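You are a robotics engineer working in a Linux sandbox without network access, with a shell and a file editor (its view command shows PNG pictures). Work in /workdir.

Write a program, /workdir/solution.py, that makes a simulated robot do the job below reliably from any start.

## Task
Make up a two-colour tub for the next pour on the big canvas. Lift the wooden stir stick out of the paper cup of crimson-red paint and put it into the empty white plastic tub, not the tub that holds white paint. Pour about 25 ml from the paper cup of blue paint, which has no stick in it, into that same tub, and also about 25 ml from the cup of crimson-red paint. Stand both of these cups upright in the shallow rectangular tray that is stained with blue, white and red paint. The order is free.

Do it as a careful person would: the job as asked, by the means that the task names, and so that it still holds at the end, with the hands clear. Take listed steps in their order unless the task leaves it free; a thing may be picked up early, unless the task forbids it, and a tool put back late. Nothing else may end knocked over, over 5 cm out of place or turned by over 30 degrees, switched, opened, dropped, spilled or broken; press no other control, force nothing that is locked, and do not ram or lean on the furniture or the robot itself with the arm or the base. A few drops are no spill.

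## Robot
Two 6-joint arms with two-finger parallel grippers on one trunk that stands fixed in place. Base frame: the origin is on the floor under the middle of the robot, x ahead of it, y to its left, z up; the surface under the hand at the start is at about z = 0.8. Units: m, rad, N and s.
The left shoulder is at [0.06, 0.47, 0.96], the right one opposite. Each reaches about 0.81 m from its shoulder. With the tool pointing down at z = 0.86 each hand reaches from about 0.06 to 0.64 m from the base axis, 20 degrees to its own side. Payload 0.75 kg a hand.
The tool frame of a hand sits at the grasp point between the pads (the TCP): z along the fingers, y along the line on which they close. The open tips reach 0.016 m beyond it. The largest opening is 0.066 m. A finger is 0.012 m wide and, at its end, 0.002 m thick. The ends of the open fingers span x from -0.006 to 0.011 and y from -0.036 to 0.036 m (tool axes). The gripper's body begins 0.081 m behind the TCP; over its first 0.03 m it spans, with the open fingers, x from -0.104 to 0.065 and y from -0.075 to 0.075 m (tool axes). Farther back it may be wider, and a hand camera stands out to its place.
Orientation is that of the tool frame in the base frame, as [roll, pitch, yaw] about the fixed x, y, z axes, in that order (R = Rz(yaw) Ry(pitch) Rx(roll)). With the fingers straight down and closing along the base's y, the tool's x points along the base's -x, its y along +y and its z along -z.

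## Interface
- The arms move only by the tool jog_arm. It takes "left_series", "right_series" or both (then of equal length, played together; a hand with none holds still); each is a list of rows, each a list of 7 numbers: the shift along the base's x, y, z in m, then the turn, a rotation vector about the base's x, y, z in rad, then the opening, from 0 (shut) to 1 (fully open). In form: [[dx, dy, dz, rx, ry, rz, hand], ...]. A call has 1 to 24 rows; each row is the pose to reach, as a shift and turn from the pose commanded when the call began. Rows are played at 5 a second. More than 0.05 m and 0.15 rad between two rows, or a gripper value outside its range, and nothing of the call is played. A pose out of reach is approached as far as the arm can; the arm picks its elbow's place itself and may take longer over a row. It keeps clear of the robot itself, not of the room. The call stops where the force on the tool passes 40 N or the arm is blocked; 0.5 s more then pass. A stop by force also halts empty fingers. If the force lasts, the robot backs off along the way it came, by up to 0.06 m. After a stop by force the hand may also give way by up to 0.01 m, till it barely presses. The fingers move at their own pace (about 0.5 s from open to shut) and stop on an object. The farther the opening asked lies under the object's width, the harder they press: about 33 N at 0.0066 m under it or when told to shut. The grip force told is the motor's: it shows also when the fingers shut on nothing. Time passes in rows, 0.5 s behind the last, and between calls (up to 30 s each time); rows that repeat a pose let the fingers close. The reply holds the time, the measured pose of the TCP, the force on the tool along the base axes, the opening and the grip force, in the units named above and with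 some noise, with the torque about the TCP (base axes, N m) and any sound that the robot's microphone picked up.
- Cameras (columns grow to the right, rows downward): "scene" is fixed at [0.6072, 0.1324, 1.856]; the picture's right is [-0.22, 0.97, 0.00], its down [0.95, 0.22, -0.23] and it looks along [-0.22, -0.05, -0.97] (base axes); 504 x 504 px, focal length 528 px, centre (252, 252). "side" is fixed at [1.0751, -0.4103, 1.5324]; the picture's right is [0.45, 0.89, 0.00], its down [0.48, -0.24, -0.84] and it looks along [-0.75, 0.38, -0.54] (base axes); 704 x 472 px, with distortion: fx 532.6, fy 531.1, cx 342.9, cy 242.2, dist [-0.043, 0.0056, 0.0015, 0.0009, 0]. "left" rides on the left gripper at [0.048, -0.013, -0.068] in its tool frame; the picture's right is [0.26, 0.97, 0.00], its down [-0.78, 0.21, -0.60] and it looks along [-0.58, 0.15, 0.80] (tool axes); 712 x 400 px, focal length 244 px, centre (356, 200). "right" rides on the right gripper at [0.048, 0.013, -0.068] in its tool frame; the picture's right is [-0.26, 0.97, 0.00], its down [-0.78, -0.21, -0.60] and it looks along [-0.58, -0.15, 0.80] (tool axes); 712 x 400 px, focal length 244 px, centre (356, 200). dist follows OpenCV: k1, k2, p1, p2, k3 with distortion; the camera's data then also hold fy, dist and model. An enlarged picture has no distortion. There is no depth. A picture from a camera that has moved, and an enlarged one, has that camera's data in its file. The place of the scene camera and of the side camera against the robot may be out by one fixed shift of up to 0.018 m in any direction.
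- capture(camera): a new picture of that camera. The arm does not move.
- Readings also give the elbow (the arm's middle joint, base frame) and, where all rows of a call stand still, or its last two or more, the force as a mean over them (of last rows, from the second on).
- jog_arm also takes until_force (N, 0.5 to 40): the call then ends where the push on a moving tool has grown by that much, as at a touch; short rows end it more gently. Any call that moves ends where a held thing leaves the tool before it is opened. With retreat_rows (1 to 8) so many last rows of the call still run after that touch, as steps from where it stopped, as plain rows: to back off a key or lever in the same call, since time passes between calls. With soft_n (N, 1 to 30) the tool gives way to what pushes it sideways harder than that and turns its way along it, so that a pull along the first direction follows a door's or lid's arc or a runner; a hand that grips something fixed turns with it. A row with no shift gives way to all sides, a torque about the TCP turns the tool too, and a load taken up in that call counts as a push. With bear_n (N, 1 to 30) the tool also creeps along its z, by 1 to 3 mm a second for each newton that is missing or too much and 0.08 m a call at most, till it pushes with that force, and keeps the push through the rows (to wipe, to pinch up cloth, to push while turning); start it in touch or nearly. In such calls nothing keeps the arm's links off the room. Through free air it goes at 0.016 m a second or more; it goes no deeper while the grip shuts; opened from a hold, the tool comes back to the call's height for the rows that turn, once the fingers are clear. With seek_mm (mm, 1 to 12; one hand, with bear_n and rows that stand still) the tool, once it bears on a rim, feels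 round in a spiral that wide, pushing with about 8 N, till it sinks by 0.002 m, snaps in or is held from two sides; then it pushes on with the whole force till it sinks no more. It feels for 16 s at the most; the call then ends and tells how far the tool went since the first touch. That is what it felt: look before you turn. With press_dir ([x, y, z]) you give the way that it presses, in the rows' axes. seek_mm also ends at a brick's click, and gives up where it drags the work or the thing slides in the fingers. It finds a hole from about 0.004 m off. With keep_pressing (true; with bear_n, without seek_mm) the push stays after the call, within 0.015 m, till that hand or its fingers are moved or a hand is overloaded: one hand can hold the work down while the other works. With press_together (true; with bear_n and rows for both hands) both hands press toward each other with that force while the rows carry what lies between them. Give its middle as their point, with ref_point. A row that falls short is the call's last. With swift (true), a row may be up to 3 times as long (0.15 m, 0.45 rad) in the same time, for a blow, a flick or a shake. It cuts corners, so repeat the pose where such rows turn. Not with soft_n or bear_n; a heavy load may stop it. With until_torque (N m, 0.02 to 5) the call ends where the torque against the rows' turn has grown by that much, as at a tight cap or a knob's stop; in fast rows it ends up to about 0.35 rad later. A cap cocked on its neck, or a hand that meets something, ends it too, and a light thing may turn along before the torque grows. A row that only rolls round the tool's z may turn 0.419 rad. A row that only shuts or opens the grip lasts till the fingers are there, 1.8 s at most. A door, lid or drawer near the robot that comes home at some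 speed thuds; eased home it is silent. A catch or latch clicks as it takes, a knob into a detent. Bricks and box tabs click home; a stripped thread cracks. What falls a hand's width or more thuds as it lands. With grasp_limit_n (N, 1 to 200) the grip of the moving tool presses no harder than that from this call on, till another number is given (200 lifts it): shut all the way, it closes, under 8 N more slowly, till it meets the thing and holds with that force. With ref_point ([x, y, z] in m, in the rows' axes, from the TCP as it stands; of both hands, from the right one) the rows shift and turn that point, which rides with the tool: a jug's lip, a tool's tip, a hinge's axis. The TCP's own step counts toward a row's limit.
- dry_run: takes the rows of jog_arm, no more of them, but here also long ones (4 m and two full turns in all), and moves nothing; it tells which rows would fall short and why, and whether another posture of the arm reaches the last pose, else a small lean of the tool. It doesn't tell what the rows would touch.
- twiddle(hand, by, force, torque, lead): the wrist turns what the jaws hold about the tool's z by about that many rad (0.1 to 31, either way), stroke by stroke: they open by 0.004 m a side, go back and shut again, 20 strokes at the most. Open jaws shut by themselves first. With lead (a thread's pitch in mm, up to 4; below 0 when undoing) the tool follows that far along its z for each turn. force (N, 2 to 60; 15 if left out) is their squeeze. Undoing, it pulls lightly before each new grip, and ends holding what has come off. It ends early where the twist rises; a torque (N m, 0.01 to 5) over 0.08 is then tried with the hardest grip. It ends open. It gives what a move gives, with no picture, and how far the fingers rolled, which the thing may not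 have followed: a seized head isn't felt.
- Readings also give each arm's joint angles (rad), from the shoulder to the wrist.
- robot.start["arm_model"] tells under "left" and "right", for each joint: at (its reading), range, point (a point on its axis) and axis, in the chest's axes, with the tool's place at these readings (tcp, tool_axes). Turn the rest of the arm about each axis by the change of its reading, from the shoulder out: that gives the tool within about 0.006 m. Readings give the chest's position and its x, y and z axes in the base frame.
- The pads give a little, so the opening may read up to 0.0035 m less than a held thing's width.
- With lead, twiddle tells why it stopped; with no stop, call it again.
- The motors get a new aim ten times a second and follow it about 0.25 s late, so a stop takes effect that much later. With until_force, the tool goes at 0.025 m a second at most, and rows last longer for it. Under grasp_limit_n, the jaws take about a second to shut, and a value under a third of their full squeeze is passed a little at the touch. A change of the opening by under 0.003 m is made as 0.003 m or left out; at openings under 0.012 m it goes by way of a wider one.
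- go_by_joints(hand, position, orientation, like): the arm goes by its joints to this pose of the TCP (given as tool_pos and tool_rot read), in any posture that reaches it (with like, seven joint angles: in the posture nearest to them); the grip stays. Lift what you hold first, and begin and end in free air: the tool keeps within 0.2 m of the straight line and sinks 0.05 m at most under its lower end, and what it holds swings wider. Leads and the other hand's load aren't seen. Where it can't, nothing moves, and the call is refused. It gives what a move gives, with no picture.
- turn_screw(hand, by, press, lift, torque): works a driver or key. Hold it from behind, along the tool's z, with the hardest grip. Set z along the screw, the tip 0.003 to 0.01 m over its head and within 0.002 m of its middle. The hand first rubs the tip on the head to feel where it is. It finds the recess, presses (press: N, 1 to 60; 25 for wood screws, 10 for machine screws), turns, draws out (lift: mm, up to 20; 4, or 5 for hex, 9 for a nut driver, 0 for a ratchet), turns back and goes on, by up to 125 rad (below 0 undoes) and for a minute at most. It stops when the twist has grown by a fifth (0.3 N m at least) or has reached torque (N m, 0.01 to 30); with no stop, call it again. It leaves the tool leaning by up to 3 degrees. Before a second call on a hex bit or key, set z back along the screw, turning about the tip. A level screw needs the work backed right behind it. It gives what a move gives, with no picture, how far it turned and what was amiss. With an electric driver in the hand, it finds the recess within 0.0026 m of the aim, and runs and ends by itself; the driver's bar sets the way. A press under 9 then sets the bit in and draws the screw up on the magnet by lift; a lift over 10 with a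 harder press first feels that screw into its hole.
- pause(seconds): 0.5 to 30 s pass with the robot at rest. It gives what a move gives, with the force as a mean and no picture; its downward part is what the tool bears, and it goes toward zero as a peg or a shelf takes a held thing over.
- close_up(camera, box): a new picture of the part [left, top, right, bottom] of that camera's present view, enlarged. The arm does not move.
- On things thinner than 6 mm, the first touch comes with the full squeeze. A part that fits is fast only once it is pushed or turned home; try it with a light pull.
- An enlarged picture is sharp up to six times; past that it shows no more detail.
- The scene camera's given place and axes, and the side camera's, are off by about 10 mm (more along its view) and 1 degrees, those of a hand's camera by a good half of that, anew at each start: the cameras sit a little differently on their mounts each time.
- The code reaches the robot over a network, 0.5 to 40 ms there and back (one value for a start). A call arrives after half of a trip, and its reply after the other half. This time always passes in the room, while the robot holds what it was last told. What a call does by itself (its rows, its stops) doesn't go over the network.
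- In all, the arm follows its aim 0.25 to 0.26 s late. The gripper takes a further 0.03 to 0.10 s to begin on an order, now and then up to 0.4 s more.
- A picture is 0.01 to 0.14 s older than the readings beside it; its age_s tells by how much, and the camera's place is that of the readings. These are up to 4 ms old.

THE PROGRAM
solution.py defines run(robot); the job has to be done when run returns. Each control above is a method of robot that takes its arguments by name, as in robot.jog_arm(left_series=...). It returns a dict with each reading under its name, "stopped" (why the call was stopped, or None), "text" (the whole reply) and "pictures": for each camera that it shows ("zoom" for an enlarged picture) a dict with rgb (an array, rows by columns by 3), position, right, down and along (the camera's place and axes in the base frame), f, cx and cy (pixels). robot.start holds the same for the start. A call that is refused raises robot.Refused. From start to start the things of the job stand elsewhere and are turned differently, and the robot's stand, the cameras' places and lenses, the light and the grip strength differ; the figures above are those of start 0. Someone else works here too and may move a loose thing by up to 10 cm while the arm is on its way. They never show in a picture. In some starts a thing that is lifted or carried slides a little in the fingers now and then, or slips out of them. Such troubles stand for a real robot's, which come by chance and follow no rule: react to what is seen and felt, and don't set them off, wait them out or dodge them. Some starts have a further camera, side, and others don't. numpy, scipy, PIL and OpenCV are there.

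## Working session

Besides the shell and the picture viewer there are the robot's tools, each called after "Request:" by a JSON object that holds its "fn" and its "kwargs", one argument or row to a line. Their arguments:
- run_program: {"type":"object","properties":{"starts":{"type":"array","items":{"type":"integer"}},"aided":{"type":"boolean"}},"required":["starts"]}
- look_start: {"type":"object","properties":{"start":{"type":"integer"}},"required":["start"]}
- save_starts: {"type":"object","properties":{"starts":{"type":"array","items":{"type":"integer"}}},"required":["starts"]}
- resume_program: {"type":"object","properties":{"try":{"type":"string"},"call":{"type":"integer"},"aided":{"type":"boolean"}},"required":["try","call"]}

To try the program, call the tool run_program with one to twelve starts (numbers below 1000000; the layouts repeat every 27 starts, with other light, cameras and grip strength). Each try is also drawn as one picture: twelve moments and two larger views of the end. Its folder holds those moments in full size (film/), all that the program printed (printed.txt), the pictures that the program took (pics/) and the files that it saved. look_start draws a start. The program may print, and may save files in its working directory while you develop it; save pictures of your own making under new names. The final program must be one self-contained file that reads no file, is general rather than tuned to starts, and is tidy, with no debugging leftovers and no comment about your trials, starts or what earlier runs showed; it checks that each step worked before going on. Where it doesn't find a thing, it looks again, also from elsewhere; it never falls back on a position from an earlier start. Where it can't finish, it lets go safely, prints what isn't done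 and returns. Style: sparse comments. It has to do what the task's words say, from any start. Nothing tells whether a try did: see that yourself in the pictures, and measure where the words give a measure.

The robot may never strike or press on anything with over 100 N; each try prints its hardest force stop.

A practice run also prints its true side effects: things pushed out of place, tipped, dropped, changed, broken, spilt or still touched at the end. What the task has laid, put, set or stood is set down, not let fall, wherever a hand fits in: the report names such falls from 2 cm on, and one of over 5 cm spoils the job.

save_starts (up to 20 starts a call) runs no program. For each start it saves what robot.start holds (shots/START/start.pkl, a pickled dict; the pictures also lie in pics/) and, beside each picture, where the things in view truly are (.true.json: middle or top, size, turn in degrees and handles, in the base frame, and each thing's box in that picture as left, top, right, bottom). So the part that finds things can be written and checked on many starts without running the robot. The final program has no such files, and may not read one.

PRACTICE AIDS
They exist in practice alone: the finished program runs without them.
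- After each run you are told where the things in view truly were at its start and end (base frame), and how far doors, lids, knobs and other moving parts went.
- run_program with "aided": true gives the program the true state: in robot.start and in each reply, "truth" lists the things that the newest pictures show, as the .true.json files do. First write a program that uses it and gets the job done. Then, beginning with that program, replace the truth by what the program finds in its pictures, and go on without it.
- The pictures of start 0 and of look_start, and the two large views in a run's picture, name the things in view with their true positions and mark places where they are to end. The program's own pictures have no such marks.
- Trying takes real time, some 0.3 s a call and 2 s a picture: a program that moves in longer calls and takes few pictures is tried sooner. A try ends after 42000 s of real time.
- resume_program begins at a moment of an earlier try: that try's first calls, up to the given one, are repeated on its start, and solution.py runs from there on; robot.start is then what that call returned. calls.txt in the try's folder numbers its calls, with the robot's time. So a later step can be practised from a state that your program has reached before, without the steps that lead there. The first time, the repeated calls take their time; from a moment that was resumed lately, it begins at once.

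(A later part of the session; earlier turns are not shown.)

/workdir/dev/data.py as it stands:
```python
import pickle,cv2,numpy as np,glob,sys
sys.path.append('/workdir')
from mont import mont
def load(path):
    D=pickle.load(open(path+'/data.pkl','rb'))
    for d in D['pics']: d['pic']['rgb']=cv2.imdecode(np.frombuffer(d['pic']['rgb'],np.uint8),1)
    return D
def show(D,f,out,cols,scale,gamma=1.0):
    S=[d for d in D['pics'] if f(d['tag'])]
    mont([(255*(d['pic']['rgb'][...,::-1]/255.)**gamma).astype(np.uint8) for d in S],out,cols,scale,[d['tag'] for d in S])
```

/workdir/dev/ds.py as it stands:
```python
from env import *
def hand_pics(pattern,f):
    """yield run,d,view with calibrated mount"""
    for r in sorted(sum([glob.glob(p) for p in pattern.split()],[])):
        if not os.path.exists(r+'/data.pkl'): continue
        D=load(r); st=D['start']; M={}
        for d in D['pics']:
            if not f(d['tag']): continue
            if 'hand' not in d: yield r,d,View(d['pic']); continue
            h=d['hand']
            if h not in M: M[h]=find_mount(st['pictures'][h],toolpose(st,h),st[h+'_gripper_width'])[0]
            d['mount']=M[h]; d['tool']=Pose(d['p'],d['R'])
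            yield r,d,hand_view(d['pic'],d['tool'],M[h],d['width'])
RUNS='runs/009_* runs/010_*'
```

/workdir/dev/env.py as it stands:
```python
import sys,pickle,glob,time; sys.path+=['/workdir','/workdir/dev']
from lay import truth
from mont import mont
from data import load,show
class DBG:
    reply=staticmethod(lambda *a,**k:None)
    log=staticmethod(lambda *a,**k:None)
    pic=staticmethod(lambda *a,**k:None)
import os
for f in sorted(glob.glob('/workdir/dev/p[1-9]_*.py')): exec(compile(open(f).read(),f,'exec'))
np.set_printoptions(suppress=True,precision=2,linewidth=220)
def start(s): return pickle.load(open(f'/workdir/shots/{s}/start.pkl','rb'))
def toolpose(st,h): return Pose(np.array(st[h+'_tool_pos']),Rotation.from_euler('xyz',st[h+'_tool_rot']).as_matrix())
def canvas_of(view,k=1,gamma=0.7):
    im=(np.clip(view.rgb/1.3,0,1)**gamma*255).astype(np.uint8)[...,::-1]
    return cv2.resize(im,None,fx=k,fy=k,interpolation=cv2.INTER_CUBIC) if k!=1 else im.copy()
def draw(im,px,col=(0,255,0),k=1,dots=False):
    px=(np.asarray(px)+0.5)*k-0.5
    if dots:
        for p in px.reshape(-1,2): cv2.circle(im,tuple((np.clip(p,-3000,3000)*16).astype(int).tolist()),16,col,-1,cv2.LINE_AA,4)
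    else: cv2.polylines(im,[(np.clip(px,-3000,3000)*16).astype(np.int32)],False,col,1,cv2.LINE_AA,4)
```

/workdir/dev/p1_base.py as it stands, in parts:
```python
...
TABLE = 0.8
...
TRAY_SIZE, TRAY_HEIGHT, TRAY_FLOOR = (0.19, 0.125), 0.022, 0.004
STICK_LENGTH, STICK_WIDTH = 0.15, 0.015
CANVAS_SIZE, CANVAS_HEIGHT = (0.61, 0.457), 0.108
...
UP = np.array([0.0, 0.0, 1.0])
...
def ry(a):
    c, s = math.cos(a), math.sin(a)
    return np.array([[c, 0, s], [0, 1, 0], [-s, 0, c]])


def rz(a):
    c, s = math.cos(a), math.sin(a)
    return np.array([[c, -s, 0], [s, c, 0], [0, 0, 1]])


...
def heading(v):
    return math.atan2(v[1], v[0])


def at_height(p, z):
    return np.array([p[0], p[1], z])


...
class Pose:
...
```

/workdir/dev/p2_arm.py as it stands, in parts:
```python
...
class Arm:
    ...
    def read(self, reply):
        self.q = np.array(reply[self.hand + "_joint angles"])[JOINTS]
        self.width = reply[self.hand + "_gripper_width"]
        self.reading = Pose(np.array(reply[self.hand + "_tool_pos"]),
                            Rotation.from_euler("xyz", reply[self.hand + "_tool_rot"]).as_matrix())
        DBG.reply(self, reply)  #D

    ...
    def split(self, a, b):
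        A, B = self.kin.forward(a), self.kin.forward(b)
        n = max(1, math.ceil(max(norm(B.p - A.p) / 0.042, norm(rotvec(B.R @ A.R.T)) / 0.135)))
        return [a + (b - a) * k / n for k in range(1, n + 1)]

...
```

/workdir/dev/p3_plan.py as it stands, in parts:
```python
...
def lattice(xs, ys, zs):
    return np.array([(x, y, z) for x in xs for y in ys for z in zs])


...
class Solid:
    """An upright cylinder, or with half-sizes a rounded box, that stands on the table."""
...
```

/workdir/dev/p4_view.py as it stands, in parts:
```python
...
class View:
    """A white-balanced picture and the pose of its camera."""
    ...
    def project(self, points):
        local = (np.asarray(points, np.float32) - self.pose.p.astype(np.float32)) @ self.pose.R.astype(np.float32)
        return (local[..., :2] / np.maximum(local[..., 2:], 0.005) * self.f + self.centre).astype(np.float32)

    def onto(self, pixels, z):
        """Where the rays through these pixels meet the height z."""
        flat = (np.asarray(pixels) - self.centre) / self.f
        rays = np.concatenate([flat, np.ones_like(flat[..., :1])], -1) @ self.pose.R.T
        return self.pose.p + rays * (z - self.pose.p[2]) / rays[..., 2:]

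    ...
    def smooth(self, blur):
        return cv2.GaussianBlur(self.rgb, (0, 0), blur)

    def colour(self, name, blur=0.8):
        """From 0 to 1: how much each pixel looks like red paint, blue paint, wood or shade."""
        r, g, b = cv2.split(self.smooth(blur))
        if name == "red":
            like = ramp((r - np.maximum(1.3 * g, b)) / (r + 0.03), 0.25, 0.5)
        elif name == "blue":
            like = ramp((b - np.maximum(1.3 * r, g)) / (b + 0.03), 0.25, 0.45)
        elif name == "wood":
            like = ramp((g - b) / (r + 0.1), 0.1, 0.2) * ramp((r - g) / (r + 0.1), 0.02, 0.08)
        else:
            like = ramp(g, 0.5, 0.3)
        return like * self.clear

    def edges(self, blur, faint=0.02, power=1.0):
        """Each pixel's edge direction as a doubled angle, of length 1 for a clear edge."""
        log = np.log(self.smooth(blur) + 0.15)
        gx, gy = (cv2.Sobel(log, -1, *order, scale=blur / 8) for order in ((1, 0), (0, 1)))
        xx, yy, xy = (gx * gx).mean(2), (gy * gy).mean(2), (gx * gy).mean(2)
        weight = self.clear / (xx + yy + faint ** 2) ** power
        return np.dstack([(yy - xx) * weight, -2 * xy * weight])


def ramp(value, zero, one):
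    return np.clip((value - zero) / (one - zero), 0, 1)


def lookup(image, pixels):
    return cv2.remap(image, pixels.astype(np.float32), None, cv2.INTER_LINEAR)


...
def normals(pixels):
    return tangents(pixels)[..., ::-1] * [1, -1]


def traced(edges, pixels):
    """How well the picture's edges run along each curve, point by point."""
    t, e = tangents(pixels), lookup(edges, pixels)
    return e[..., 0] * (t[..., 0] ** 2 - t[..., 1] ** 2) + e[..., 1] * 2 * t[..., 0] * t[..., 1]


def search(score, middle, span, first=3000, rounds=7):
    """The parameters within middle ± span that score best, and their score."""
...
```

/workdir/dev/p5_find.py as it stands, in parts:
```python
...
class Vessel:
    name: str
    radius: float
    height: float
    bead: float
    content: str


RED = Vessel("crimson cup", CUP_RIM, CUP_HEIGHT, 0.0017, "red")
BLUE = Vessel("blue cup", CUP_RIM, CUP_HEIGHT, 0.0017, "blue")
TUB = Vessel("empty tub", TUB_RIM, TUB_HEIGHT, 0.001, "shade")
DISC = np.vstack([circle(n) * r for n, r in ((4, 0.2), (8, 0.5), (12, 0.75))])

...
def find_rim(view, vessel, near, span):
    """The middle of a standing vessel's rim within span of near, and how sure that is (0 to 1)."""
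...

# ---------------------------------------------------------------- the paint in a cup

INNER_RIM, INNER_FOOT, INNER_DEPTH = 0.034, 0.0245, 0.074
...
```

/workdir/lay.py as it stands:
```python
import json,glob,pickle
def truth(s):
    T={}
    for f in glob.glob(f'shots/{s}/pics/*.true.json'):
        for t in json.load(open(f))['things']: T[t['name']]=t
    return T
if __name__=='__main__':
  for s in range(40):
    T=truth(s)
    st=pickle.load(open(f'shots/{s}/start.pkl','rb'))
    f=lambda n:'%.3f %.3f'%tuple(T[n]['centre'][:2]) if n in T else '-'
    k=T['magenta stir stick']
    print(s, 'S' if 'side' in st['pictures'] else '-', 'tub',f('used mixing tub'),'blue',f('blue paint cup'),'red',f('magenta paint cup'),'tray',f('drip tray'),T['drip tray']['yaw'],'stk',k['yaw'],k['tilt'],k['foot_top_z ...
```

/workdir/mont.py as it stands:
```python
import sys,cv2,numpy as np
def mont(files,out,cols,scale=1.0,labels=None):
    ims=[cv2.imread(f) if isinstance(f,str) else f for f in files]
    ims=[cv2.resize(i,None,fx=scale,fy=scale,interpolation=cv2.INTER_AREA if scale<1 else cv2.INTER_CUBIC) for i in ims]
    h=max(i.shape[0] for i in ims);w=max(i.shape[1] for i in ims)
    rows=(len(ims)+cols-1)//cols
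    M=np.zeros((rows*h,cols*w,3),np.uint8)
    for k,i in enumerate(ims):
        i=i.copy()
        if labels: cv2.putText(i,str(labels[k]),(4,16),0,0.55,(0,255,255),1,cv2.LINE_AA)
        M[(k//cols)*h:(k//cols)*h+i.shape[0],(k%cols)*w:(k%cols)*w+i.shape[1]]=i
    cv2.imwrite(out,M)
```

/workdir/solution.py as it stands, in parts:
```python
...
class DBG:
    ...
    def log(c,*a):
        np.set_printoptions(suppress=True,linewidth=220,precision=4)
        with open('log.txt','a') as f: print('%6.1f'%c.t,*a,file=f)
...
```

View /workdir/m1.png

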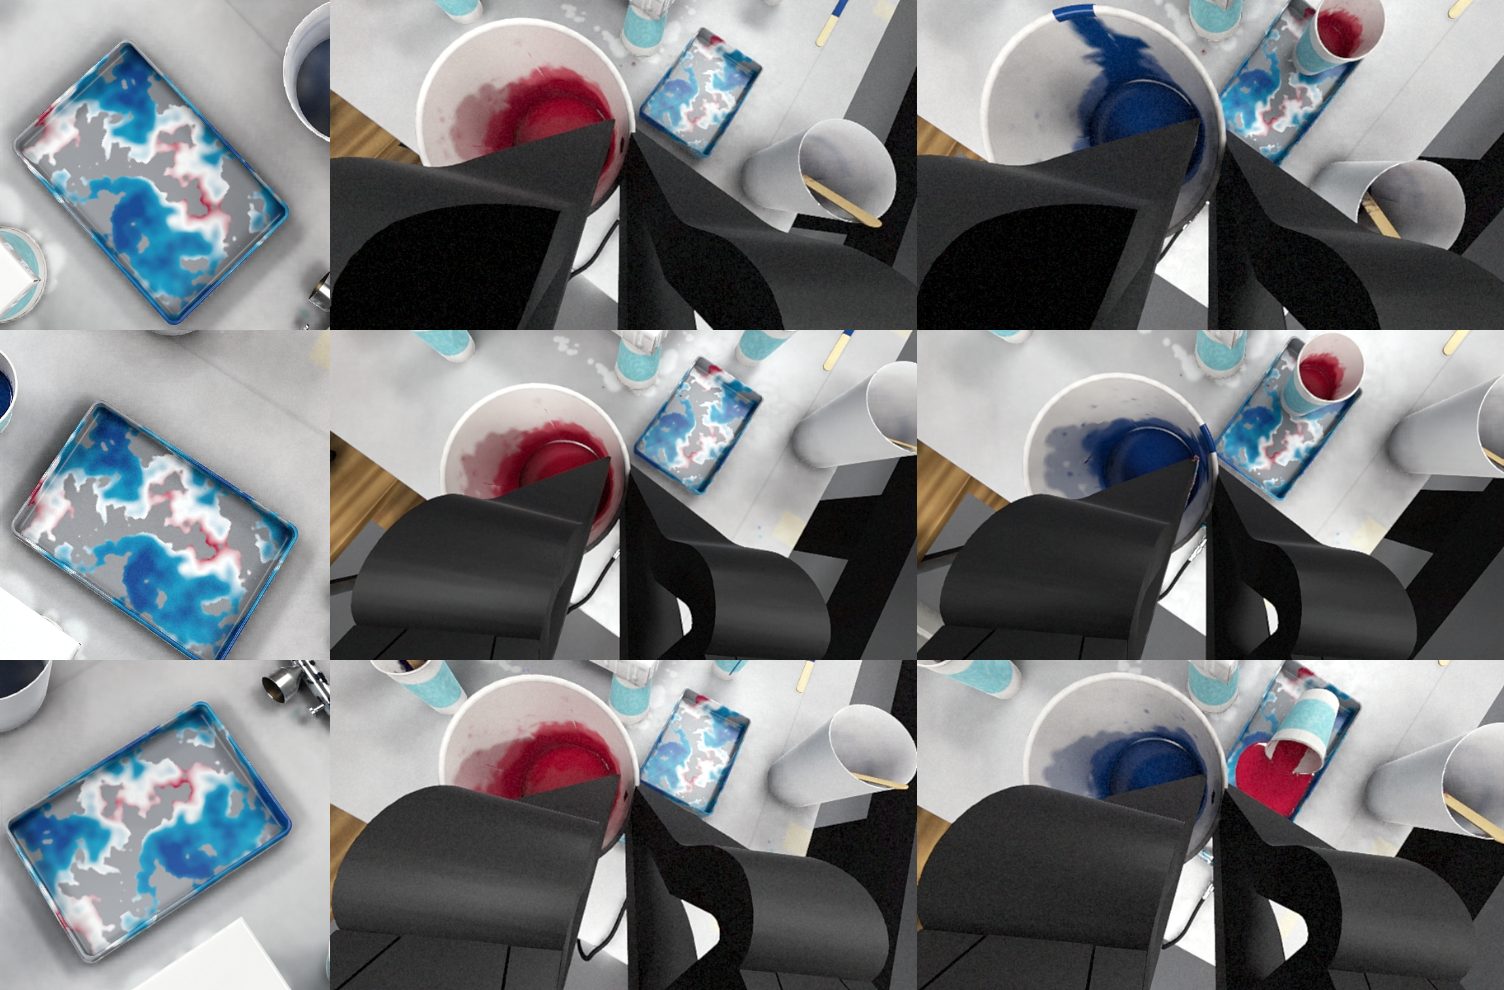

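```bash
cd /workdir; python - <<'E'
s=open('dev/p4_view.py').read()
old=s[s.index('    def colour(self'):s.index('    def edges(self')]
new='''    def colour(self, name, blur=0.8):
        """From 0 to 1: how much each pixel looks like the named stuff."""
        r, g, b = cv2.split(self.smooth(blur))
        if name == "red":
            like = ramp((r - np.maximum(1.3 * g, b)) / (r + 0.03), 0.25, 0.5)
        elif name == "blue":
            like = ramp((b - np.maximum(1.3 * r, g)) / (b + 0.03), 0.25, 0.45)
        elif name == "stain":
            like = ramp((b - r) / (b + 0.1), 0.25, 0.45)
        elif name == "violet":
            like = ramp((np.minimum(r, b) - g) / (b + 0.2), 0.05, 0.15)
        elif name == "wood":
            like = ramp((g - b) / (r + 0.1), 0.1, 0.2) * ramp((r - g) / (r + 0.1), 0.02, 0.08)
        else:
            like = ramp(g, 0.5, 0.3)
        return like * self.clear

    def hide(self, points):
        """Leave out the part of the picture that a convex body covers."""
        hull = cv2.convexHull(np.clip(self.project(points), -5000, 5000).astype(np.int32))
        cv2.fillConvexPoly(self.clear, hull, 0)

'''
s=s.replace(old,new)
open('dev/p4_view.py','w').write(s)
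s=open('dev/p5_find.py').read()
add='''def rectangle(size, count, part=0.9):
    """The four sides of a level rectangle."""
    corners = np.array([[1, 1, 0], [-1, 1, 0], [-1, -1, 0], [1, -1, 0]]) * [size[0] / 2, size[1] / 2, 0]
    along = np.linspace(1 - part, 1 + part, count)[:, None] / 2
    return np.array([a + (b - a) * along for a, b in zip(corners, np.roll(corners, -1, 0))])


def laid(points, near, guesses):
    """The points turned about z by each guess's last number and shifted from near by the rest."""
    x, y, z = points.reshape(-1, 3).T
    c, s = np.cos(guesses[:, 3:]), np.sin(guesses[:, 3:])
    return np.stack([c * x - s * y, s * x + c * y, z + 0 * c], -1) + (near + guesses[:, :3])[:, None]


def sides_traced(view, edges, sides, near, guesses):
    """How well edges run along the visible part of each side, and how much of it is visible."""
    pixels = view.project(laid(sides, near, guesses)).reshape(len(guesses), 4, -1, 2)
    found = [traced(edges, pixels[:, k]).mean(1) for k in range(4)]
    shown = [lookup(view.clear, pixels[:, k]).mean(1) for k in range(4)]
    return np.array(found), np.array(shown)


def find_tray(view, near, span):
    """The middle of the tray's rim, the heading of its long side, and how sure that is."""
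    stain, scale = view.colour("stain"), view.scale(near)
    floor = lattice(np.linspace(-0.08, 0.08, 7), np.linspace(-0.05, 0.05, 5), [TRAY_FLOOR - TRAY_HEIGHT])
    around = rectangle(np.add(TRAY_SIZE, 0.03), 6) - UP * TRAY_HEIGHT / 2
    rim = rectangle(np.subtract(TRAY_SIZE, 0.002), 12)

    def share(points, guesses):
        pixels = view.project(laid(points, near, guesses))
        return lookup(stain, pixels).mean(1) / np.maximum(lookup(view.clear, pixels).mean(1), 0.4)

    def scorer(blur):
        edges = view.edges(blur, 0.025)

        def score(guesses):
            found, shown = sides_traced(view, edges, rim, near, guesses)
            return (found.mean(0) / np.maximum(shown.mean(0), 0.6) * ramp(share(floor, guesses), 0, 0.25)
                    * ramp(share(around, guesses), 0.6, 0.1))
        return score

    span = np.broadcast_to(span, 2)
    guess, _ = search(scorer(0.004 * scale), np.zeros(4), [*span, 0.002, math.pi / 2],
                      int(np.prod(span) * 8e5) + 4000, 10)
    guess, sure = search(scorer(max(1.0, 0.0015 * scale)), guess, [0.015, 0.015, 0.015, 0.12], 4000, 10)
    return near + guess[:3], guess[3], sure


def find_canvas(view):
    """The big canvas as an obstacle, and how sure that is."""
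    near = np.array([0.85, -0.1, TABLE + CANVAS_HEIGHT])
    sides = rectangle(CANVAS_SIZE, 40, 0.98)
    rows, columns = np.nonzero(view.colour("violet") > 0.5)
    painted = view.onto(np.stack([columns, rows], 1), near[2])[::len(rows) // 150 + 1] if len(rows) else near[None]

    def scorer(blur):
        edges = view.edges(blur, 0.008)

        def score(guesses):
            found, shown = sides_traced(view, edges, sides, near, guesses)
            d, turn = painted - near - guesses[:, None, :3], guesses[:, 3:]
            along = d[..., 0] * np.cos(turn) + d[..., 1] * np.sin(turn)
            across = d[..., 1] * np.cos(turn) - d[..., 0] * np.sin(turn)
            covered = ((np.abs(along) < CANVAS_SIZE[0] / 2) & (np.abs(across) < CANVAS_SIZE[1] / 2)).mean(1)
            return (found.sum(0) - 0.4 * shown.sum(0)) * covered ** 3
        return score

    guess, _ = search(scorer(2.0), [0, 0, 0, math.pi / 2], [0.15, 0.25, 0.002, 0.15], 30000, 10)
    guess, sure = search(scorer(1.0), guess, [0.01, 0.01, 0.002, 0.03], 2000)
    return Solid(near + guess[:3], near[2], 0.0, (CANVAS_SIZE[0] / 2, CANVAS_SIZE[1] / 2), guess[3]), sure


# ---------------------------------------------------------------- the paint in a cup
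'''
s=s.replace('# ---------------------------------------------------------------- the paint in a cup\n',add)
open('dev/p5_find.py','w').write(s)
E
cat > dev/t_scene2.py <<'E'
from env import *
for s in range(40):
    st=start(s); T=truth(s); v=View(st['pictures']['scene']); out=[]
    t0=time.time()
    p,sure=find_rim(v,RED,np.array([0.69,0.22,.878]),0.12); off=(v.onto(v.project(p),.878)-T['magenta paint cup']['centre'])*[1,1,0]
    p,yaw,sure=find_tray(v,np.array([0.53,0.05,.822]),(0.25,0.4)); p=v.onto(v.project(p),.822)
    t=T['drip tray']; out.append('tray %4.0f %4.0f yaw %4.1f %.2f'%(*((p-off-t['centre'])[:2]*1000),(np.degrees(yaw)-t['yaw']+90)%180-90,sure))
    c,sure=find_canvas(v); corner=c.centre+rz(c.yaw)@[c.half[0],c.half[1],0]
    out.append('canvas %4.0f %4.0f yaw %4.1f %.2f'%(*((corner-off-T['magenta paint cup']['centre'])[:2]*1000),np.degrees(c.yaw)-90,sure))
    print(s,' | '.join(out),'%.1fs'%(time.time()-t0))
E
python dev/t_scene2.py
```

```text
0 tray    4    2 yaw -0.4 0.78 | canvas  -70  -74 yaw -0.1 0.46 3.0s
1 tray    5   -2 yaw  0.7 0.81 | canvas  -67  -74 yaw  1.0 0.51 2.5s
2 tray    5    1 yaw  1.1 0.80 | canvas  -68  -68 yaw  0.0 0.65 3.3s
3 tray    7    1 yaw  0.4 0.80 | canvas  -68  -72 yaw  0.7 0.47 2.9s
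4 tray    0    5 yaw -1.4 0.80 | canvas  -74  -69 yaw -1.3 0.56 2.4s
5 tray    2   -1 yaw  0.8 0.84 | canvas  -73   10 yaw  0.5 0.01 2.5s
6 tray    2   -1 yaw  0.3 0.74 | canvas  -70  -76 yaw  0.5 0.55 3.2s
7 tray    4    3 yaw  0.0 0.85 | canvas  -70  -70 yaw  0.2 0.46 3.2s
8 tray    5    2 yaw  0.7 0.79 | canvas  -69  -68 yaw  0.5 0.84 2.6s
9 tray   -1    5 yaw -1.5 0.83 | canvas  -73   20 yaw -0.7 0.37 2.3s
10 tray   -3   -2 yaw  0.4 0.83 | canvas  -73  -79 yaw  0.2 0.43 2.2s
11 tray    7    6 yaw -0.2 0.76 | canvas  -69  -68 yaw -0.3 0.67 2.2s
12 tray    3   -1 yaw  0.8 0.79 | canvas  -71  -73 yaw  1.1 1.10 2.3s
13 tray    4    3 yaw  0.6 0.83 | canvas  -69  -71 yaw -0.2 0.37 2.4s
14 tray   -1   -2 yaw  0.9 0.80 | canvas  -71  -74 yaw  0.1 0.53 2.5s
15 tray   -0   -1 yaw  0.6 0.81 | canvas  -72  -79 yaw  0.4 0.54 2.3s
16 tray   -0    2 yaw  0.9 0.80 | canvas  -72  -75 yaw -0.5 0.41 2.4s
17 tray    0   -8 yaw -0.5 0.72 | canvas  -73  -65 yaw  0.3 1.12 2.5s
18 tray    1    6 yaw -0.2 0.84 | canvas  -69   37 yaw -1.3 0.32 2.5s
19 tray    4   -1 yaw  0.7 0.75 | canvas  -68  -72 yaw  0.5 0.57 2.5s
20 tray    1   -1 yaw -1.1 0.79 | canvas  -71  -71 yaw -0.3 1.32 2.4s
21 tray    4    1 yaw  1.0 0.82 | canvas  -70  -72 yaw  0.0 0.38 2.6s
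22 tray    1    2 yaw  0.6 0.88 | canvas  -72  -72 yaw -0.8 0.47 2.5s
23 tray    5   -5 yaw  0.4 0.81 | canvas  -70  -72 yaw  0.5 0.50 2.9s
24 tray    1   -5 yaw  2.1 0.77 | canvas  -70   16 yaw  0.6 0.24 3.4s
25 tray   -0    4 yaw  0.2 0.77 | canvas  -70  -69 yaw -0.2 0.36 2.7s
26 tray   -6    3 yaw -0.7 0.76 | canvas  -74  -73 yaw -0.3 0.96 3.1s
27 tray    6    1 yaw -0.8 0.81 | canvas  -73  -68 yaw -0.1 0.31 2.5s
28 tray    5    2 yaw  0.1 0.80 | canvas  -70  -67 yaw -0.1 0.86 2.3s
29 tray    1   -2 yaw  1.3 0.72 | canvas  -72  -77 yaw  1.1 1.32 2.2s
30 tray    1   -1 yaw  0.9 0.77 | canvas  -73  -74 yaw  0.8 1.59 2.4s
31 tray    5    2 yaw -0.0 0.79 | canvas  -69  -57 yaw -0.5 0.45 3.0s
32 tray   -0    2 yaw  1.0 0.83 | canvas  -71  -73 yaw -0.6 0.44 2.5s
33 tray    3    4 yaw -0.1 0.81 | canvas  -68  -70 yaw  0.3 0.57 2.2s
34 tray    1    1 yaw -0.3 0.79 | canvas  -71  -72 yaw -0.0 0.85 2.3s
35 tray    2    2 yaw -0.1 0.76 | canvas  -71  -73 yaw  0.2 1.09 2.1s
36 tray   -2    7 yaw -1.0 0.77 | canvas  -77  -68 yaw -1.2 0.75 2.3s
37 tray    3   -1 yaw  1.0 0.81 | canvas  -72  -71 yaw  0.0 1.08 2.4s
38 tray    0    1 yaw -0.0 0.81 | canvas  -73  -72 yaw  0.2 1.18 2.3s
39 tray   -2    8 yaw  0.9 0.78 | canvas  -73  -69 yaw -0.5 1.26 2.7s
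```

```bash
cd /workdir; python - <<'E'
s=open('dev/p5_find.py').read()
old=s[s.index('def find_canvas'):s.index('# ---------------------------------------------------------------- the paint in a cup')]
new='''def find_canvas(view):
    """The big canvas, which is whiter or gaudier than the table round it, and how sure that is."""
    near = np.array([0.85, -0.1, TABLE + CANVAS_HEIGHT])
    rows, columns = np.nonzero(view.colour("violet") > 0.5)
    painted = view.onto(np.stack([columns, rows], 1), near[2])[::len(rows) // 150 + 1] if len(rows) else near[None]
    rgb = view.smooth(0.8)
    showy = np.log(rgb.max(2) + 0.1) + 3 * (rgb.max(2) - rgb.min(2))

    def scorer(gap):
        inner, outer = (rectangle(np.add(CANVAS_SIZE, 2 * margin), 40, 0.97) for margin in (-gap, gap))

        def score(guesses):
            a, b = (view.project(laid(sides, near, guesses)) for sides in (inner, outer))
            shown = lookup(view.clear, a) * lookup(view.clear, b) > 0.99
            steps = (ramp(lookup(showy, a) - lookup(showy, b), 0.0, 0.08) - 0.4) * shown
            d, turn = painted - near - guesses[:, None, :3], guesses[:, 3:]
            along = d[..., 0] * np.cos(turn) + d[..., 1] * np.sin(turn)
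            across = d[..., 1] * np.cos(turn) - d[..., 0] * np.sin(turn)
            covered = (np.abs(along) < CANVAS_SIZE[0] / 2) & (np.abs(across) < CANVAS_SIZE[1] / 2)
            return 4 * steps.mean(1) * covered.mean(1) ** 3
        return score

    guess, _ = search(scorer(0.008), [0, 0, 0, math.pi / 2], [0.15, 0.25, 0.002, 0.15], 30000, 10)
    guess, sure = search(scorer(0.004), guess, [0.012, 0.012, 0.002, 0.03], 2000)
    return Solid(near + guess[:3], near[2], 0.0, (CANVAS_SIZE[0] / 2, CANVAS_SIZE[1] / 2), guess[3]), sure


'''
s=s.replace(old,new)
open('dev/p5_find.py','w').write(s)
E
python dev/t_scene2.py | cut -d'|' -f2 | paste - - 
```

```text
 canvas  -72  -71 yaw  0.3 0.55 3.8s	 canvas  -63  -70 yaw -0.0 0.61 2.8s
 canvas  -66  -67 yaw  0.2 0.83 2.8s	 canvas  -66   30 yaw  0.2 0.57 2.6s
 canvas  -70  -65 yaw -2.6 0.61 2.7s	 canvas  -79  199 yaw  0.7 0.03 2.6s
 canvas  -70  -78 yaw  0.1 0.70 2.6s	 canvas  -76  -75 yaw  1.2 0.50 2.5s
 canvas  -72  -67 yaw  0.7 1.08 2.4s	 canvas  -74  -70 yaw -0.7 0.51 2.5s
 canvas  -73  -75 yaw  0.1 0.52 2.3s	 canvas  -70  -67 yaw -0.3 0.75 2.4s
 canvas  -75  -73 yaw  1.5 1.23 2.3s	 canvas  -72  -73 yaw  0.2 0.45 2.4s
 canvas  -70  -75 yaw  0.1 0.59 2.8s	 canvas  -77  -82 yaw  0.9 0.63 2.5s
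 canvas -178  178 yaw  1.3 0.57 2.6s	 canvas  -74  -70 yaw  0.2 1.22 2.4s
 canvas  -65   40 yaw -2.0 0.38 2.5s	 canvas  -68  -78 yaw  0.6 0.66 2.4s
 canvas  -70  -73 yaw -0.4 1.46 2.3s	 canvas  -72  -76 yaw  0.3 0.40 2.4s
 canvas  -70  -67 yaw -1.3 0.50 2.6s	 canvas  -68  -68 yaw  0.0 0.61 2.8s
 canvas -174  202 yaw  2.3 0.41 2.6s	 canvas  -74  -70 yaw  0.1 0.44 2.7s
 canvas  -74  -73 yaw -0.4 1.30 2.5s	 canvas  -74  -69 yaw -0.1 0.37 2.5s
 canvas  -73  -67 yaw  0.1 1.05 2.4s	 canvas  -71  -76 yaw  1.0 1.45 2.4s
 canvas  -72  -74 yaw  0.2 1.73 2.6s	 canvas  -75  -56 yaw  0.2 0.93 2.6s
 canvas  -71  -75 yaw -0.8 0.47 3.3s	 canvas  -71  -66 yaw  0.3 0.65 2.9s
 canvas  -75  -73 yaw  0.2 0.94 2.4s	 canvas  -72  -71 yaw  0.2 1.28 2.4s
 canvas  -79  -72 yaw -1.4 0.91 2.5s	 canvas  -71  -75 yaw -0.1 1.22 2.6s
 canvas  -73  -70 yaw  0.1 1.30 2.4s	 canvas  -76  -70 yaw -0.3 1.42 2.4s
```

```bash
cd /workdir; python - <<'E'
s=open('dev/p5_find.py').read()
old=s[s.index('def find_canvas'):s.index('# ---------------------------------------------------------------- the paint in a cup')]
new='''def find_canvas(view, beside):
    """The big canvas, which is whiter or gaudier than the table and covers none of the points beside it."""
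    near = np.array([0.85, -0.1, TABLE + CANVAS_HEIGHT])
    rows, columns = np.nonzero(view.colour("violet") > 0.5)
    painted = view.onto(np.stack([columns, rows], 1), near[2])[::len(rows) // 150 + 1] if len(rows) else near[None]
    rgb = view.smooth(0.8)
    showy = np.log(rgb.max(2) + 0.1) + 3 * (rgb.max(2) - rgb.min(2))

    def covers(guesses, points, margin):
        d, c, s = points - near - guesses[:, None, :3], np.cos(guesses[:, 3:]), np.sin(guesses[:, 3:])
        return ((np.abs(d[..., 0] * c + d[..., 1] * s) < CANVAS_SIZE[0] / 2 + margin)
                & (np.abs(d[..., 1] * c - d[..., 0] * s) < CANVAS_SIZE[1] / 2 + margin))

    def scorer(gap):
        inner, outer = (rectangle(np.add(CANVAS_SIZE, 2 * margin), 40, 0.97) for margin in (-gap, gap))

        def score(guesses):
            a, b = (view.project(laid(sides, near, guesses)) for sides in (inner, outer))
            shown = lookup(view.clear, a) * lookup(view.clear, b) > 0.99
            steps = (ramp(lookup(showy, a) - lookup(showy, b), 0.02, 0.08) - 0.3) * shown
            covered = ramp(covers(guesses, painted, 0.01).mean(1), 0.3, 0.8)
            return 4 * steps.mean(1) + covered - 1 - covers(guesses, np.array(beside), 0.02).any(1)
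        return score

    guess, _ = search(scorer(0.008), [0, 0, 0, math.pi / 2], [0.15, 0.25, 0.002, 0.15], 30000, 10)
    guess, sure = search(scorer(0.004), guess, [0.012, 0.012, 0.002, 0.03], 2000)
    return Solid(near + guess[:3], near[2], 0.0, (CANVAS_SIZE[0] / 2, CANVAS_SIZE[1] / 2), guess[3]), sure


'''
s=s.replace(old,new)
open('dev/p5_find.py','w').write(s)
E
sed -i "s/find_canvas(v)/find_canvas(v,[off+T[n]['centre'] for n in ('magenta paint cup','blue paint cup','drip tray')])/" dev/t_scene2.py
python dev/t_scene2.py | cut -d'|' -f2 | cut -c8-32| paste - - - - 
```

```text
  -71  -70 yaw  0.1 0.86 	  -63  -69 yaw  0.3 0.93 	  -66  -68 yaw  0.4 1.31 	  -66  -75 yaw  0.2 0.94 
  -70  -65 yaw -2.2 0.94 	  -72  -75 yaw -0.0 -0.39	  -70  -78 yaw  0.1 1.10 	  -80  -75 yaw  2.2 0.75 
  -70  -67 yaw  0.5 1.52 	  -75  -68 yaw -0.6 0.86 	  -71  -74 yaw -0.1 1.12 	  -67  -69 yaw -0.5 2.34 
  -74  -73 yaw  1.3 1.56 	  -69  -67 yaw  0.1 1.11 	  -69  -75 yaw  0.2 0.93 	  -77  -82 yaw  0.8 1.32 
  -69  -70 yaw -0.8 0.70 	  -73  -71 yaw  0.0 1.71 	  -71  -72 yaw -1.5 0.66 	  -68  -77 yaw  1.1 1.07 
  -69  -70 yaw -0.5 1.90 	  -70  -75 yaw  0.1 0.84 	  -71  -74 yaw  0.0 0.88 	  -67  -68 yaw -0.1 0.91 
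  -73  -72 yaw  1.7 0.33 	  -74  -69 yaw  0.2 1.86 	  -71  -75 yaw -0.5 2.04 	  -76  -69 yaw  0.0 1.13 
  -70  -67 yaw -0.3 1.46 	  -70  -80 yaw  1.0 2.48 	  -67  -76 yaw -0.1 2.69 	  -67  -53 yaw -0.8 1.35 
  -68  -68 yaw -2.3 0.83 	  -70  -66 yaw  0.3 0.92 	  -75  -75 yaw  0.2 1.42 	  -71  -75 yaw  0.5 1.92 
  -78  -74 yaw -1.2 1.39 	  -71  -75 yaw -0.1 1.61 	  -75  -70 yaw  0.5 1.71 	  -76  -70 yaw -0.3 1.95 
```

```bash
cd /workdir; cat > dev/a.py <<'E'
from ds import *
ims=[];lab=[]
for r,d,v in hand_pics('runs/009_* runs/010_start3',lambda t:t in('stick high','stick near','stick at','stick up','stick tub look','stick left')):
    im=canvas_of(v); w=v.colour('wood'); im[...,1]=np.where(cv2.Canny((w>0.5).astype(np.uint8)*255,50,100)>0,255,im[...,1]); ims.append(im); lab.append(d['tag'])
mont(ims,'m1.png',3,0.75,lab)
E
python dev/a.py
```

```text
(no output)
```

View /workdir/m1.png

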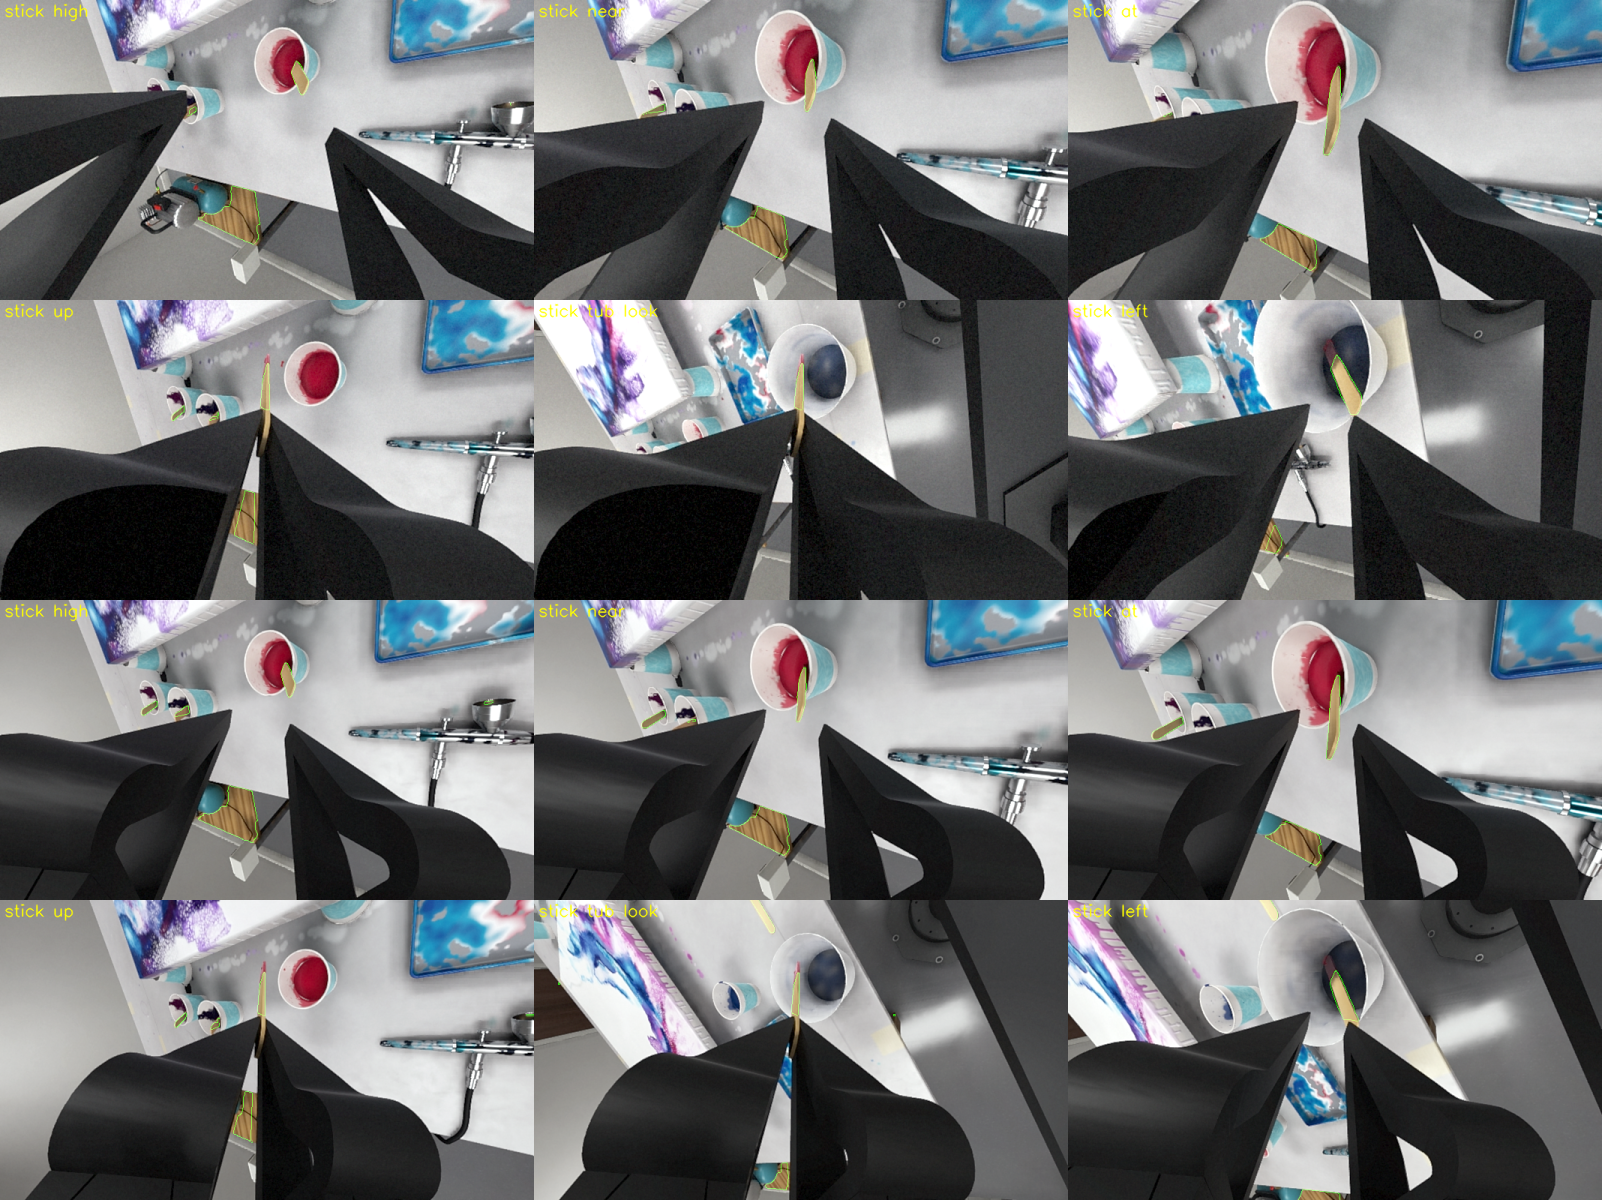

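```bash
cd /workdir; python - <<'E'
s=open('dev/p5_find.py').read()
s=s.replace('''    content: str

''','''    content: str
    floor: float
    lean: float

''').replace('"red")\nBLUE','"red", 0.022, 0.96)\nBLUE').replace('"blue")\nTUB','"blue", 0.022, 0.96)\nTUB').replace('"shade")\n','"shade", 0.04, 0.85)\n')
add='''def stick_frames(tops, headings, tilts):
    """Stick poses: origin at the clean end, z toward the painted end, y out of the upper face."""
    c, s = np.cos(headings), np.sin(headings)
    down = -np.stack([c * np.cos(tilts), s * np.cos(tilts), np.sin(tilts)], -1)
    across = np.stack([-s, c, 0 * c], -1)
    return tops, np.stack([across, np.cross(down, across), down], -1)


def stick_score(view, frames_of):
    """Scores stick poses by wood inside their clean half and none round it."""
    along = np.array([0.004, 0.008, 0.015, 0.025, 0.035, 0.045, 0.055, 0.07])
    wood = view.colour("wood")

    def score(guesses):
        tops, R = frames_of(guesses)

        def pixels(points):
            return view.project(tops[:, None] + points @ R.transpose(0, 2, 1))

        inside = pixels(lattice((-0.004, 0, 0.004), [0], along))
        ends = pixels(lattice([0], [0], (-0.002, -0.004, -0.006)))
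        beside = []
        for side in (-1, 1):
            edge, middle = (pixels(lattice([side * x], [0], along[1:])) for x in (STICK_WIDTH / 2, 0))
            out = normals(edge)
            out *= np.sign((out * (edge - middle)).sum(-1, keepdims=True) + side * 1e-6)
            beside.append(edge + out * (1 + 0.001 * view.scale(tops[0])))
        shown = np.maximum(lookup(view.clear, inside).mean(1), 0.6)
        return (lookup(wood, inside).mean(1) / shown - 0.4 * lookup(wood, ends).mean(1)
                - 0.6 * lookup(wood, np.hstack(beside)).mean(1))

    return score


def find_leaning(view, vessel, rim):
    """The stick that leans in a vessel, and how sure that is."""
    def frames_of(guesses):
        toward, tilt, ahead, aside = guesses.T
        c, s, tilt = np.cos(toward), np.sin(toward), tilt + vessel.lean
        ahead = ahead - vessel.floor + STICK_LENGTH * np.cos(tilt)
        rise = 0.005 - vessel.height + STICK_LENGTH * np.sin(tilt)
        return stick_frames(rim + np.stack([c * ahead - s * aside, s * ahead + c * aside, rise], 1), toward, tilt)

    score = stick_score(view, frames_of)
    guess, sure = search(lambda g: score(g) - ((g[:, 1:] / [0.5, 0.03, 0.03]) ** 2).sum(1),
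                         np.zeros(4), [3.3, 0.15, 0.006, 0.01], 8000, 10)
    tops, R = frames_of(guess[None])
    return Pose(tops[0], R[0]), sure


def rectangle('''
s=s.replace('def rectangle(',add)
open('dev/p5_find.py','w').write(s)
E
cat > dev/t_stick.py <<'E'
from ds import *
def true_top(T):
    k=T['magenta stir stick']; return np.array(k['centre'])+rz(np.radians(k['yaw']))@ry(-np.radians(k['tilt']))[:,0]*0.075,k
for r,d,v in hand_pics(RUNS,lambda t:t in('scene red','stick high','stick near','stick at','stick left','stick done','tub after red')):
    T=d['truth']; top,k=true_top(T); tub=d['tag'] in('stick left','stick done','tub after red')
    ves=TUB if tub else RED; c=at_height(T['used mixing tub' if tub else 'magenta paint cup']['centre'],TABLE+ves.height)
    rim,s0=find_rim(v,ves,c,0.05)
    if 'hand' not in d: rim=v.onto(v.project(rim),c[2])
    p,sure=find_leaning(v,ves,rim)
    e=p.p-top
    if 'hand' in d: e=d['R'].T@e; er=d['R'].T@(rim-c)
    else: e=e-(rim-c); er=0*e
    print(r[-6:],'%-14s'%d['tag'],'rim %.2f'%s0,(er*1000).round(),'sure %.2f'%sure,(e*1000).round(),'head %.0f tilt %.0f'%(np.degrees(heading(-p.R[:,2])),np.degrees(np.arcsin(-p.R[2,2]))),k['yaw'],k['tilt'])
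E
python dev/t_stick.py
```

```text
start4 scene red      rim 0.92 [ 0.  0. -0.] sure 1.00 [ 0.  2. -1.] head 146 tilt 55 148.0 55
start4 stick high     rim 0.89 [-2.  8.  6.] sure 0.98 [-4.  7.  8.] head 146 tilt 54 148.0 55
start4 stick near     rim 0.93 [7. 6. 3.] sure 0.99 [4. 4. 4.] head 144 tilt 55 148.0 55
start4 stick at       rim 0.89 [9. 5. 4.] sure 1.00 [4. 2. 5.] head 144 tilt 56 148.0 55
start4 stick left     rim 0.91 [ 0.  0. -4.] sure 1.00 [-1. -2. -5.] head 129 tilt 50 130.0 49
start4 stick done     rim 0.88 [-5.  1. -5.] sure 1.00 [-7. -1. -5.] head 129 tilt 49 130.0 49
start4 tub after red  rim 0.94 [-0.  0. -0.] sure 1.00 [-0.  0. -0.] head 131 tilt 49 130.0 49
start1 scene red      rim 0.91 [-0. -0. -0.] sure 1.00 [-2. -0. -1.] head 149 tilt 54 148.0 55
start1 stick high     rim 0.90 [ 3.  2. -2.] sure 1.00 [-1.  2. -2.] head 145 tilt 55 148.0 55
start1 stick near     rim 0.90 [-1.  1. -2.] sure 1.00 [-3.  2. -1.] head 146 tilt 55 148.0 55
start1 stick at       rim 0.88 [-2.  1. -0.] sure 1.00 [-5.  1.  0.] head 146 tilt 55 148.0 55
start1 stick left     rim 0.83 [-1.  5. -1.] sure 1.00 [-4.  5. -1.] head 125 tilt 49 130.0 49
start1 stick done     rim 0.82 [ 2.  5. -2.] sure 1.00 [-1.  5. -2.] head 127 tilt 49 130.0 49
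start1 tub after red  rim 0.90 [-0.  0. -0.] sure 1.00 [-1.  2. -0.] head 129 tilt 48 130.0 49
start3 scene red      rim 0.92 [-0. -0. -0.] sure 1.00 [-1. -1. -1.] head 149 tilt 55 148.0 55
start3 stick high     rim 0.89 [-1.  7.  6.] sure 0.98 [-4.  7.  8.] head 144 tilt 54 148.0 55
start3 stick near     rim 0.90 [5. 6. 3.] sure 0.99 [2. 4. 4.] head 144 tilt 55 148.0 55
start3 stick at       rim 0.87 [6. 5. 3.] sure 1.00 [2. 3. 4.] head 144 tilt 55 148.0 55
start3 stick left     rim 0.81 [-3.  5.  2.] sure 1.00 [-6.  3.  2.] head 110 tilt 49 112.0 49
start3 stick done     rim 0.79 [-6.  5. -2.] sure 0.99 [-9.  3. -0.] head 110 tilt 48 112.0 49
start3 tub after red  rim 0.93 [-0. -0.  0.] sure 1.00 [-2. -0.  0.] head 116 tilt 49 112.0 49
start5 scene red      rim 0.90 [-0. -0. -0.] sure 1.00 [-0. -1. -1.] head 149 tilt 55 148.0 55
start5 stick high     rim 0.87 [-2. -1. -2.] sure 0.99 [-1.  0. -1.] head 149 tilt 54 148.0 55
start5 stick near     rim 0.91 [ 4.  1. -4.] sure 0.98 [ 3.  1. -2.] head 146 tilt 54 148.0 55
start5 stick at       rim 0.88 [ 5.  1. -1.] sure 1.00 [3. 1. 0.] head 146 tilt 55 148.0 55
start5 stick left     rim 0.81 [ 2. -1. -2.] sure 1.00 [ 1. -2. -3.] head 125 tilt 49 124.0 49
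start5 stick done     rim 0.86 [-2. -2. -4.] sure 0.99 [-2. -3. -4.] head 126 tilt 49 124.0 49
start5 tub after red  rim 0.90 [-0.  0.  0.] sure 1.00 [-0.  0.  0.] head 125 tilt 49 124.0 49
start6 scene red      rim 0.90 [-0.  0. -0.] sure 1.00 [-1.  0. -1.] head 148 tilt 54 148.0 55
start6 stick high     rim 0.88 [ 4. -1. -1.] sure 0.99 [ 2.  1. -1.] head 146 tilt 55 148.0 55
start6 stick near     rim 0.88 [-3.  1.  1.] sure 1.00 [-5.  3.  1.] head 147 tilt 54 148.0 55
start6 stick at       rim 0.89 [-5. -0.  1.] sure 1.00 [-7.  3.  1.] head 146 tilt 54 148.0 55
start6 stick left     rim 0.73 [ 0.  3. -5.] sure 1.00 [ 2.  5. -3.] head 118 tilt 49 121.0 50
start6 stick done     rim 0.71 [ 5.  4. -3.] sure 0.98 [ 5.  6. -1.] head 119 tilt 48 121.0 50
start6 tub after red  rim 0.91 [-0.  0. -0.] sure 0.98 [-2.  2. -3.] head 121 tilt 48 121.0 50
```

```bash
cd /workdir; cat > dev/a.py <<'E'
from ds import *
ims=[];lab=[]
for r,d,v in hand_pics('runs/009_* runs/010_start3',lambda t:t.split(' ',1)[-1] in('upz','tilt 42','hold 8','upright') ):
    if d['hand']!='left': continue
    im=canvas_of(v); ims.append(im); lab.append(d['tag'])
print(ims[0].shape)
mont(ims,'m1.png',4,420/ims[0].shape[1],lab)
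E
python dev/a.py
```

```text
(400, 712, 3)
```

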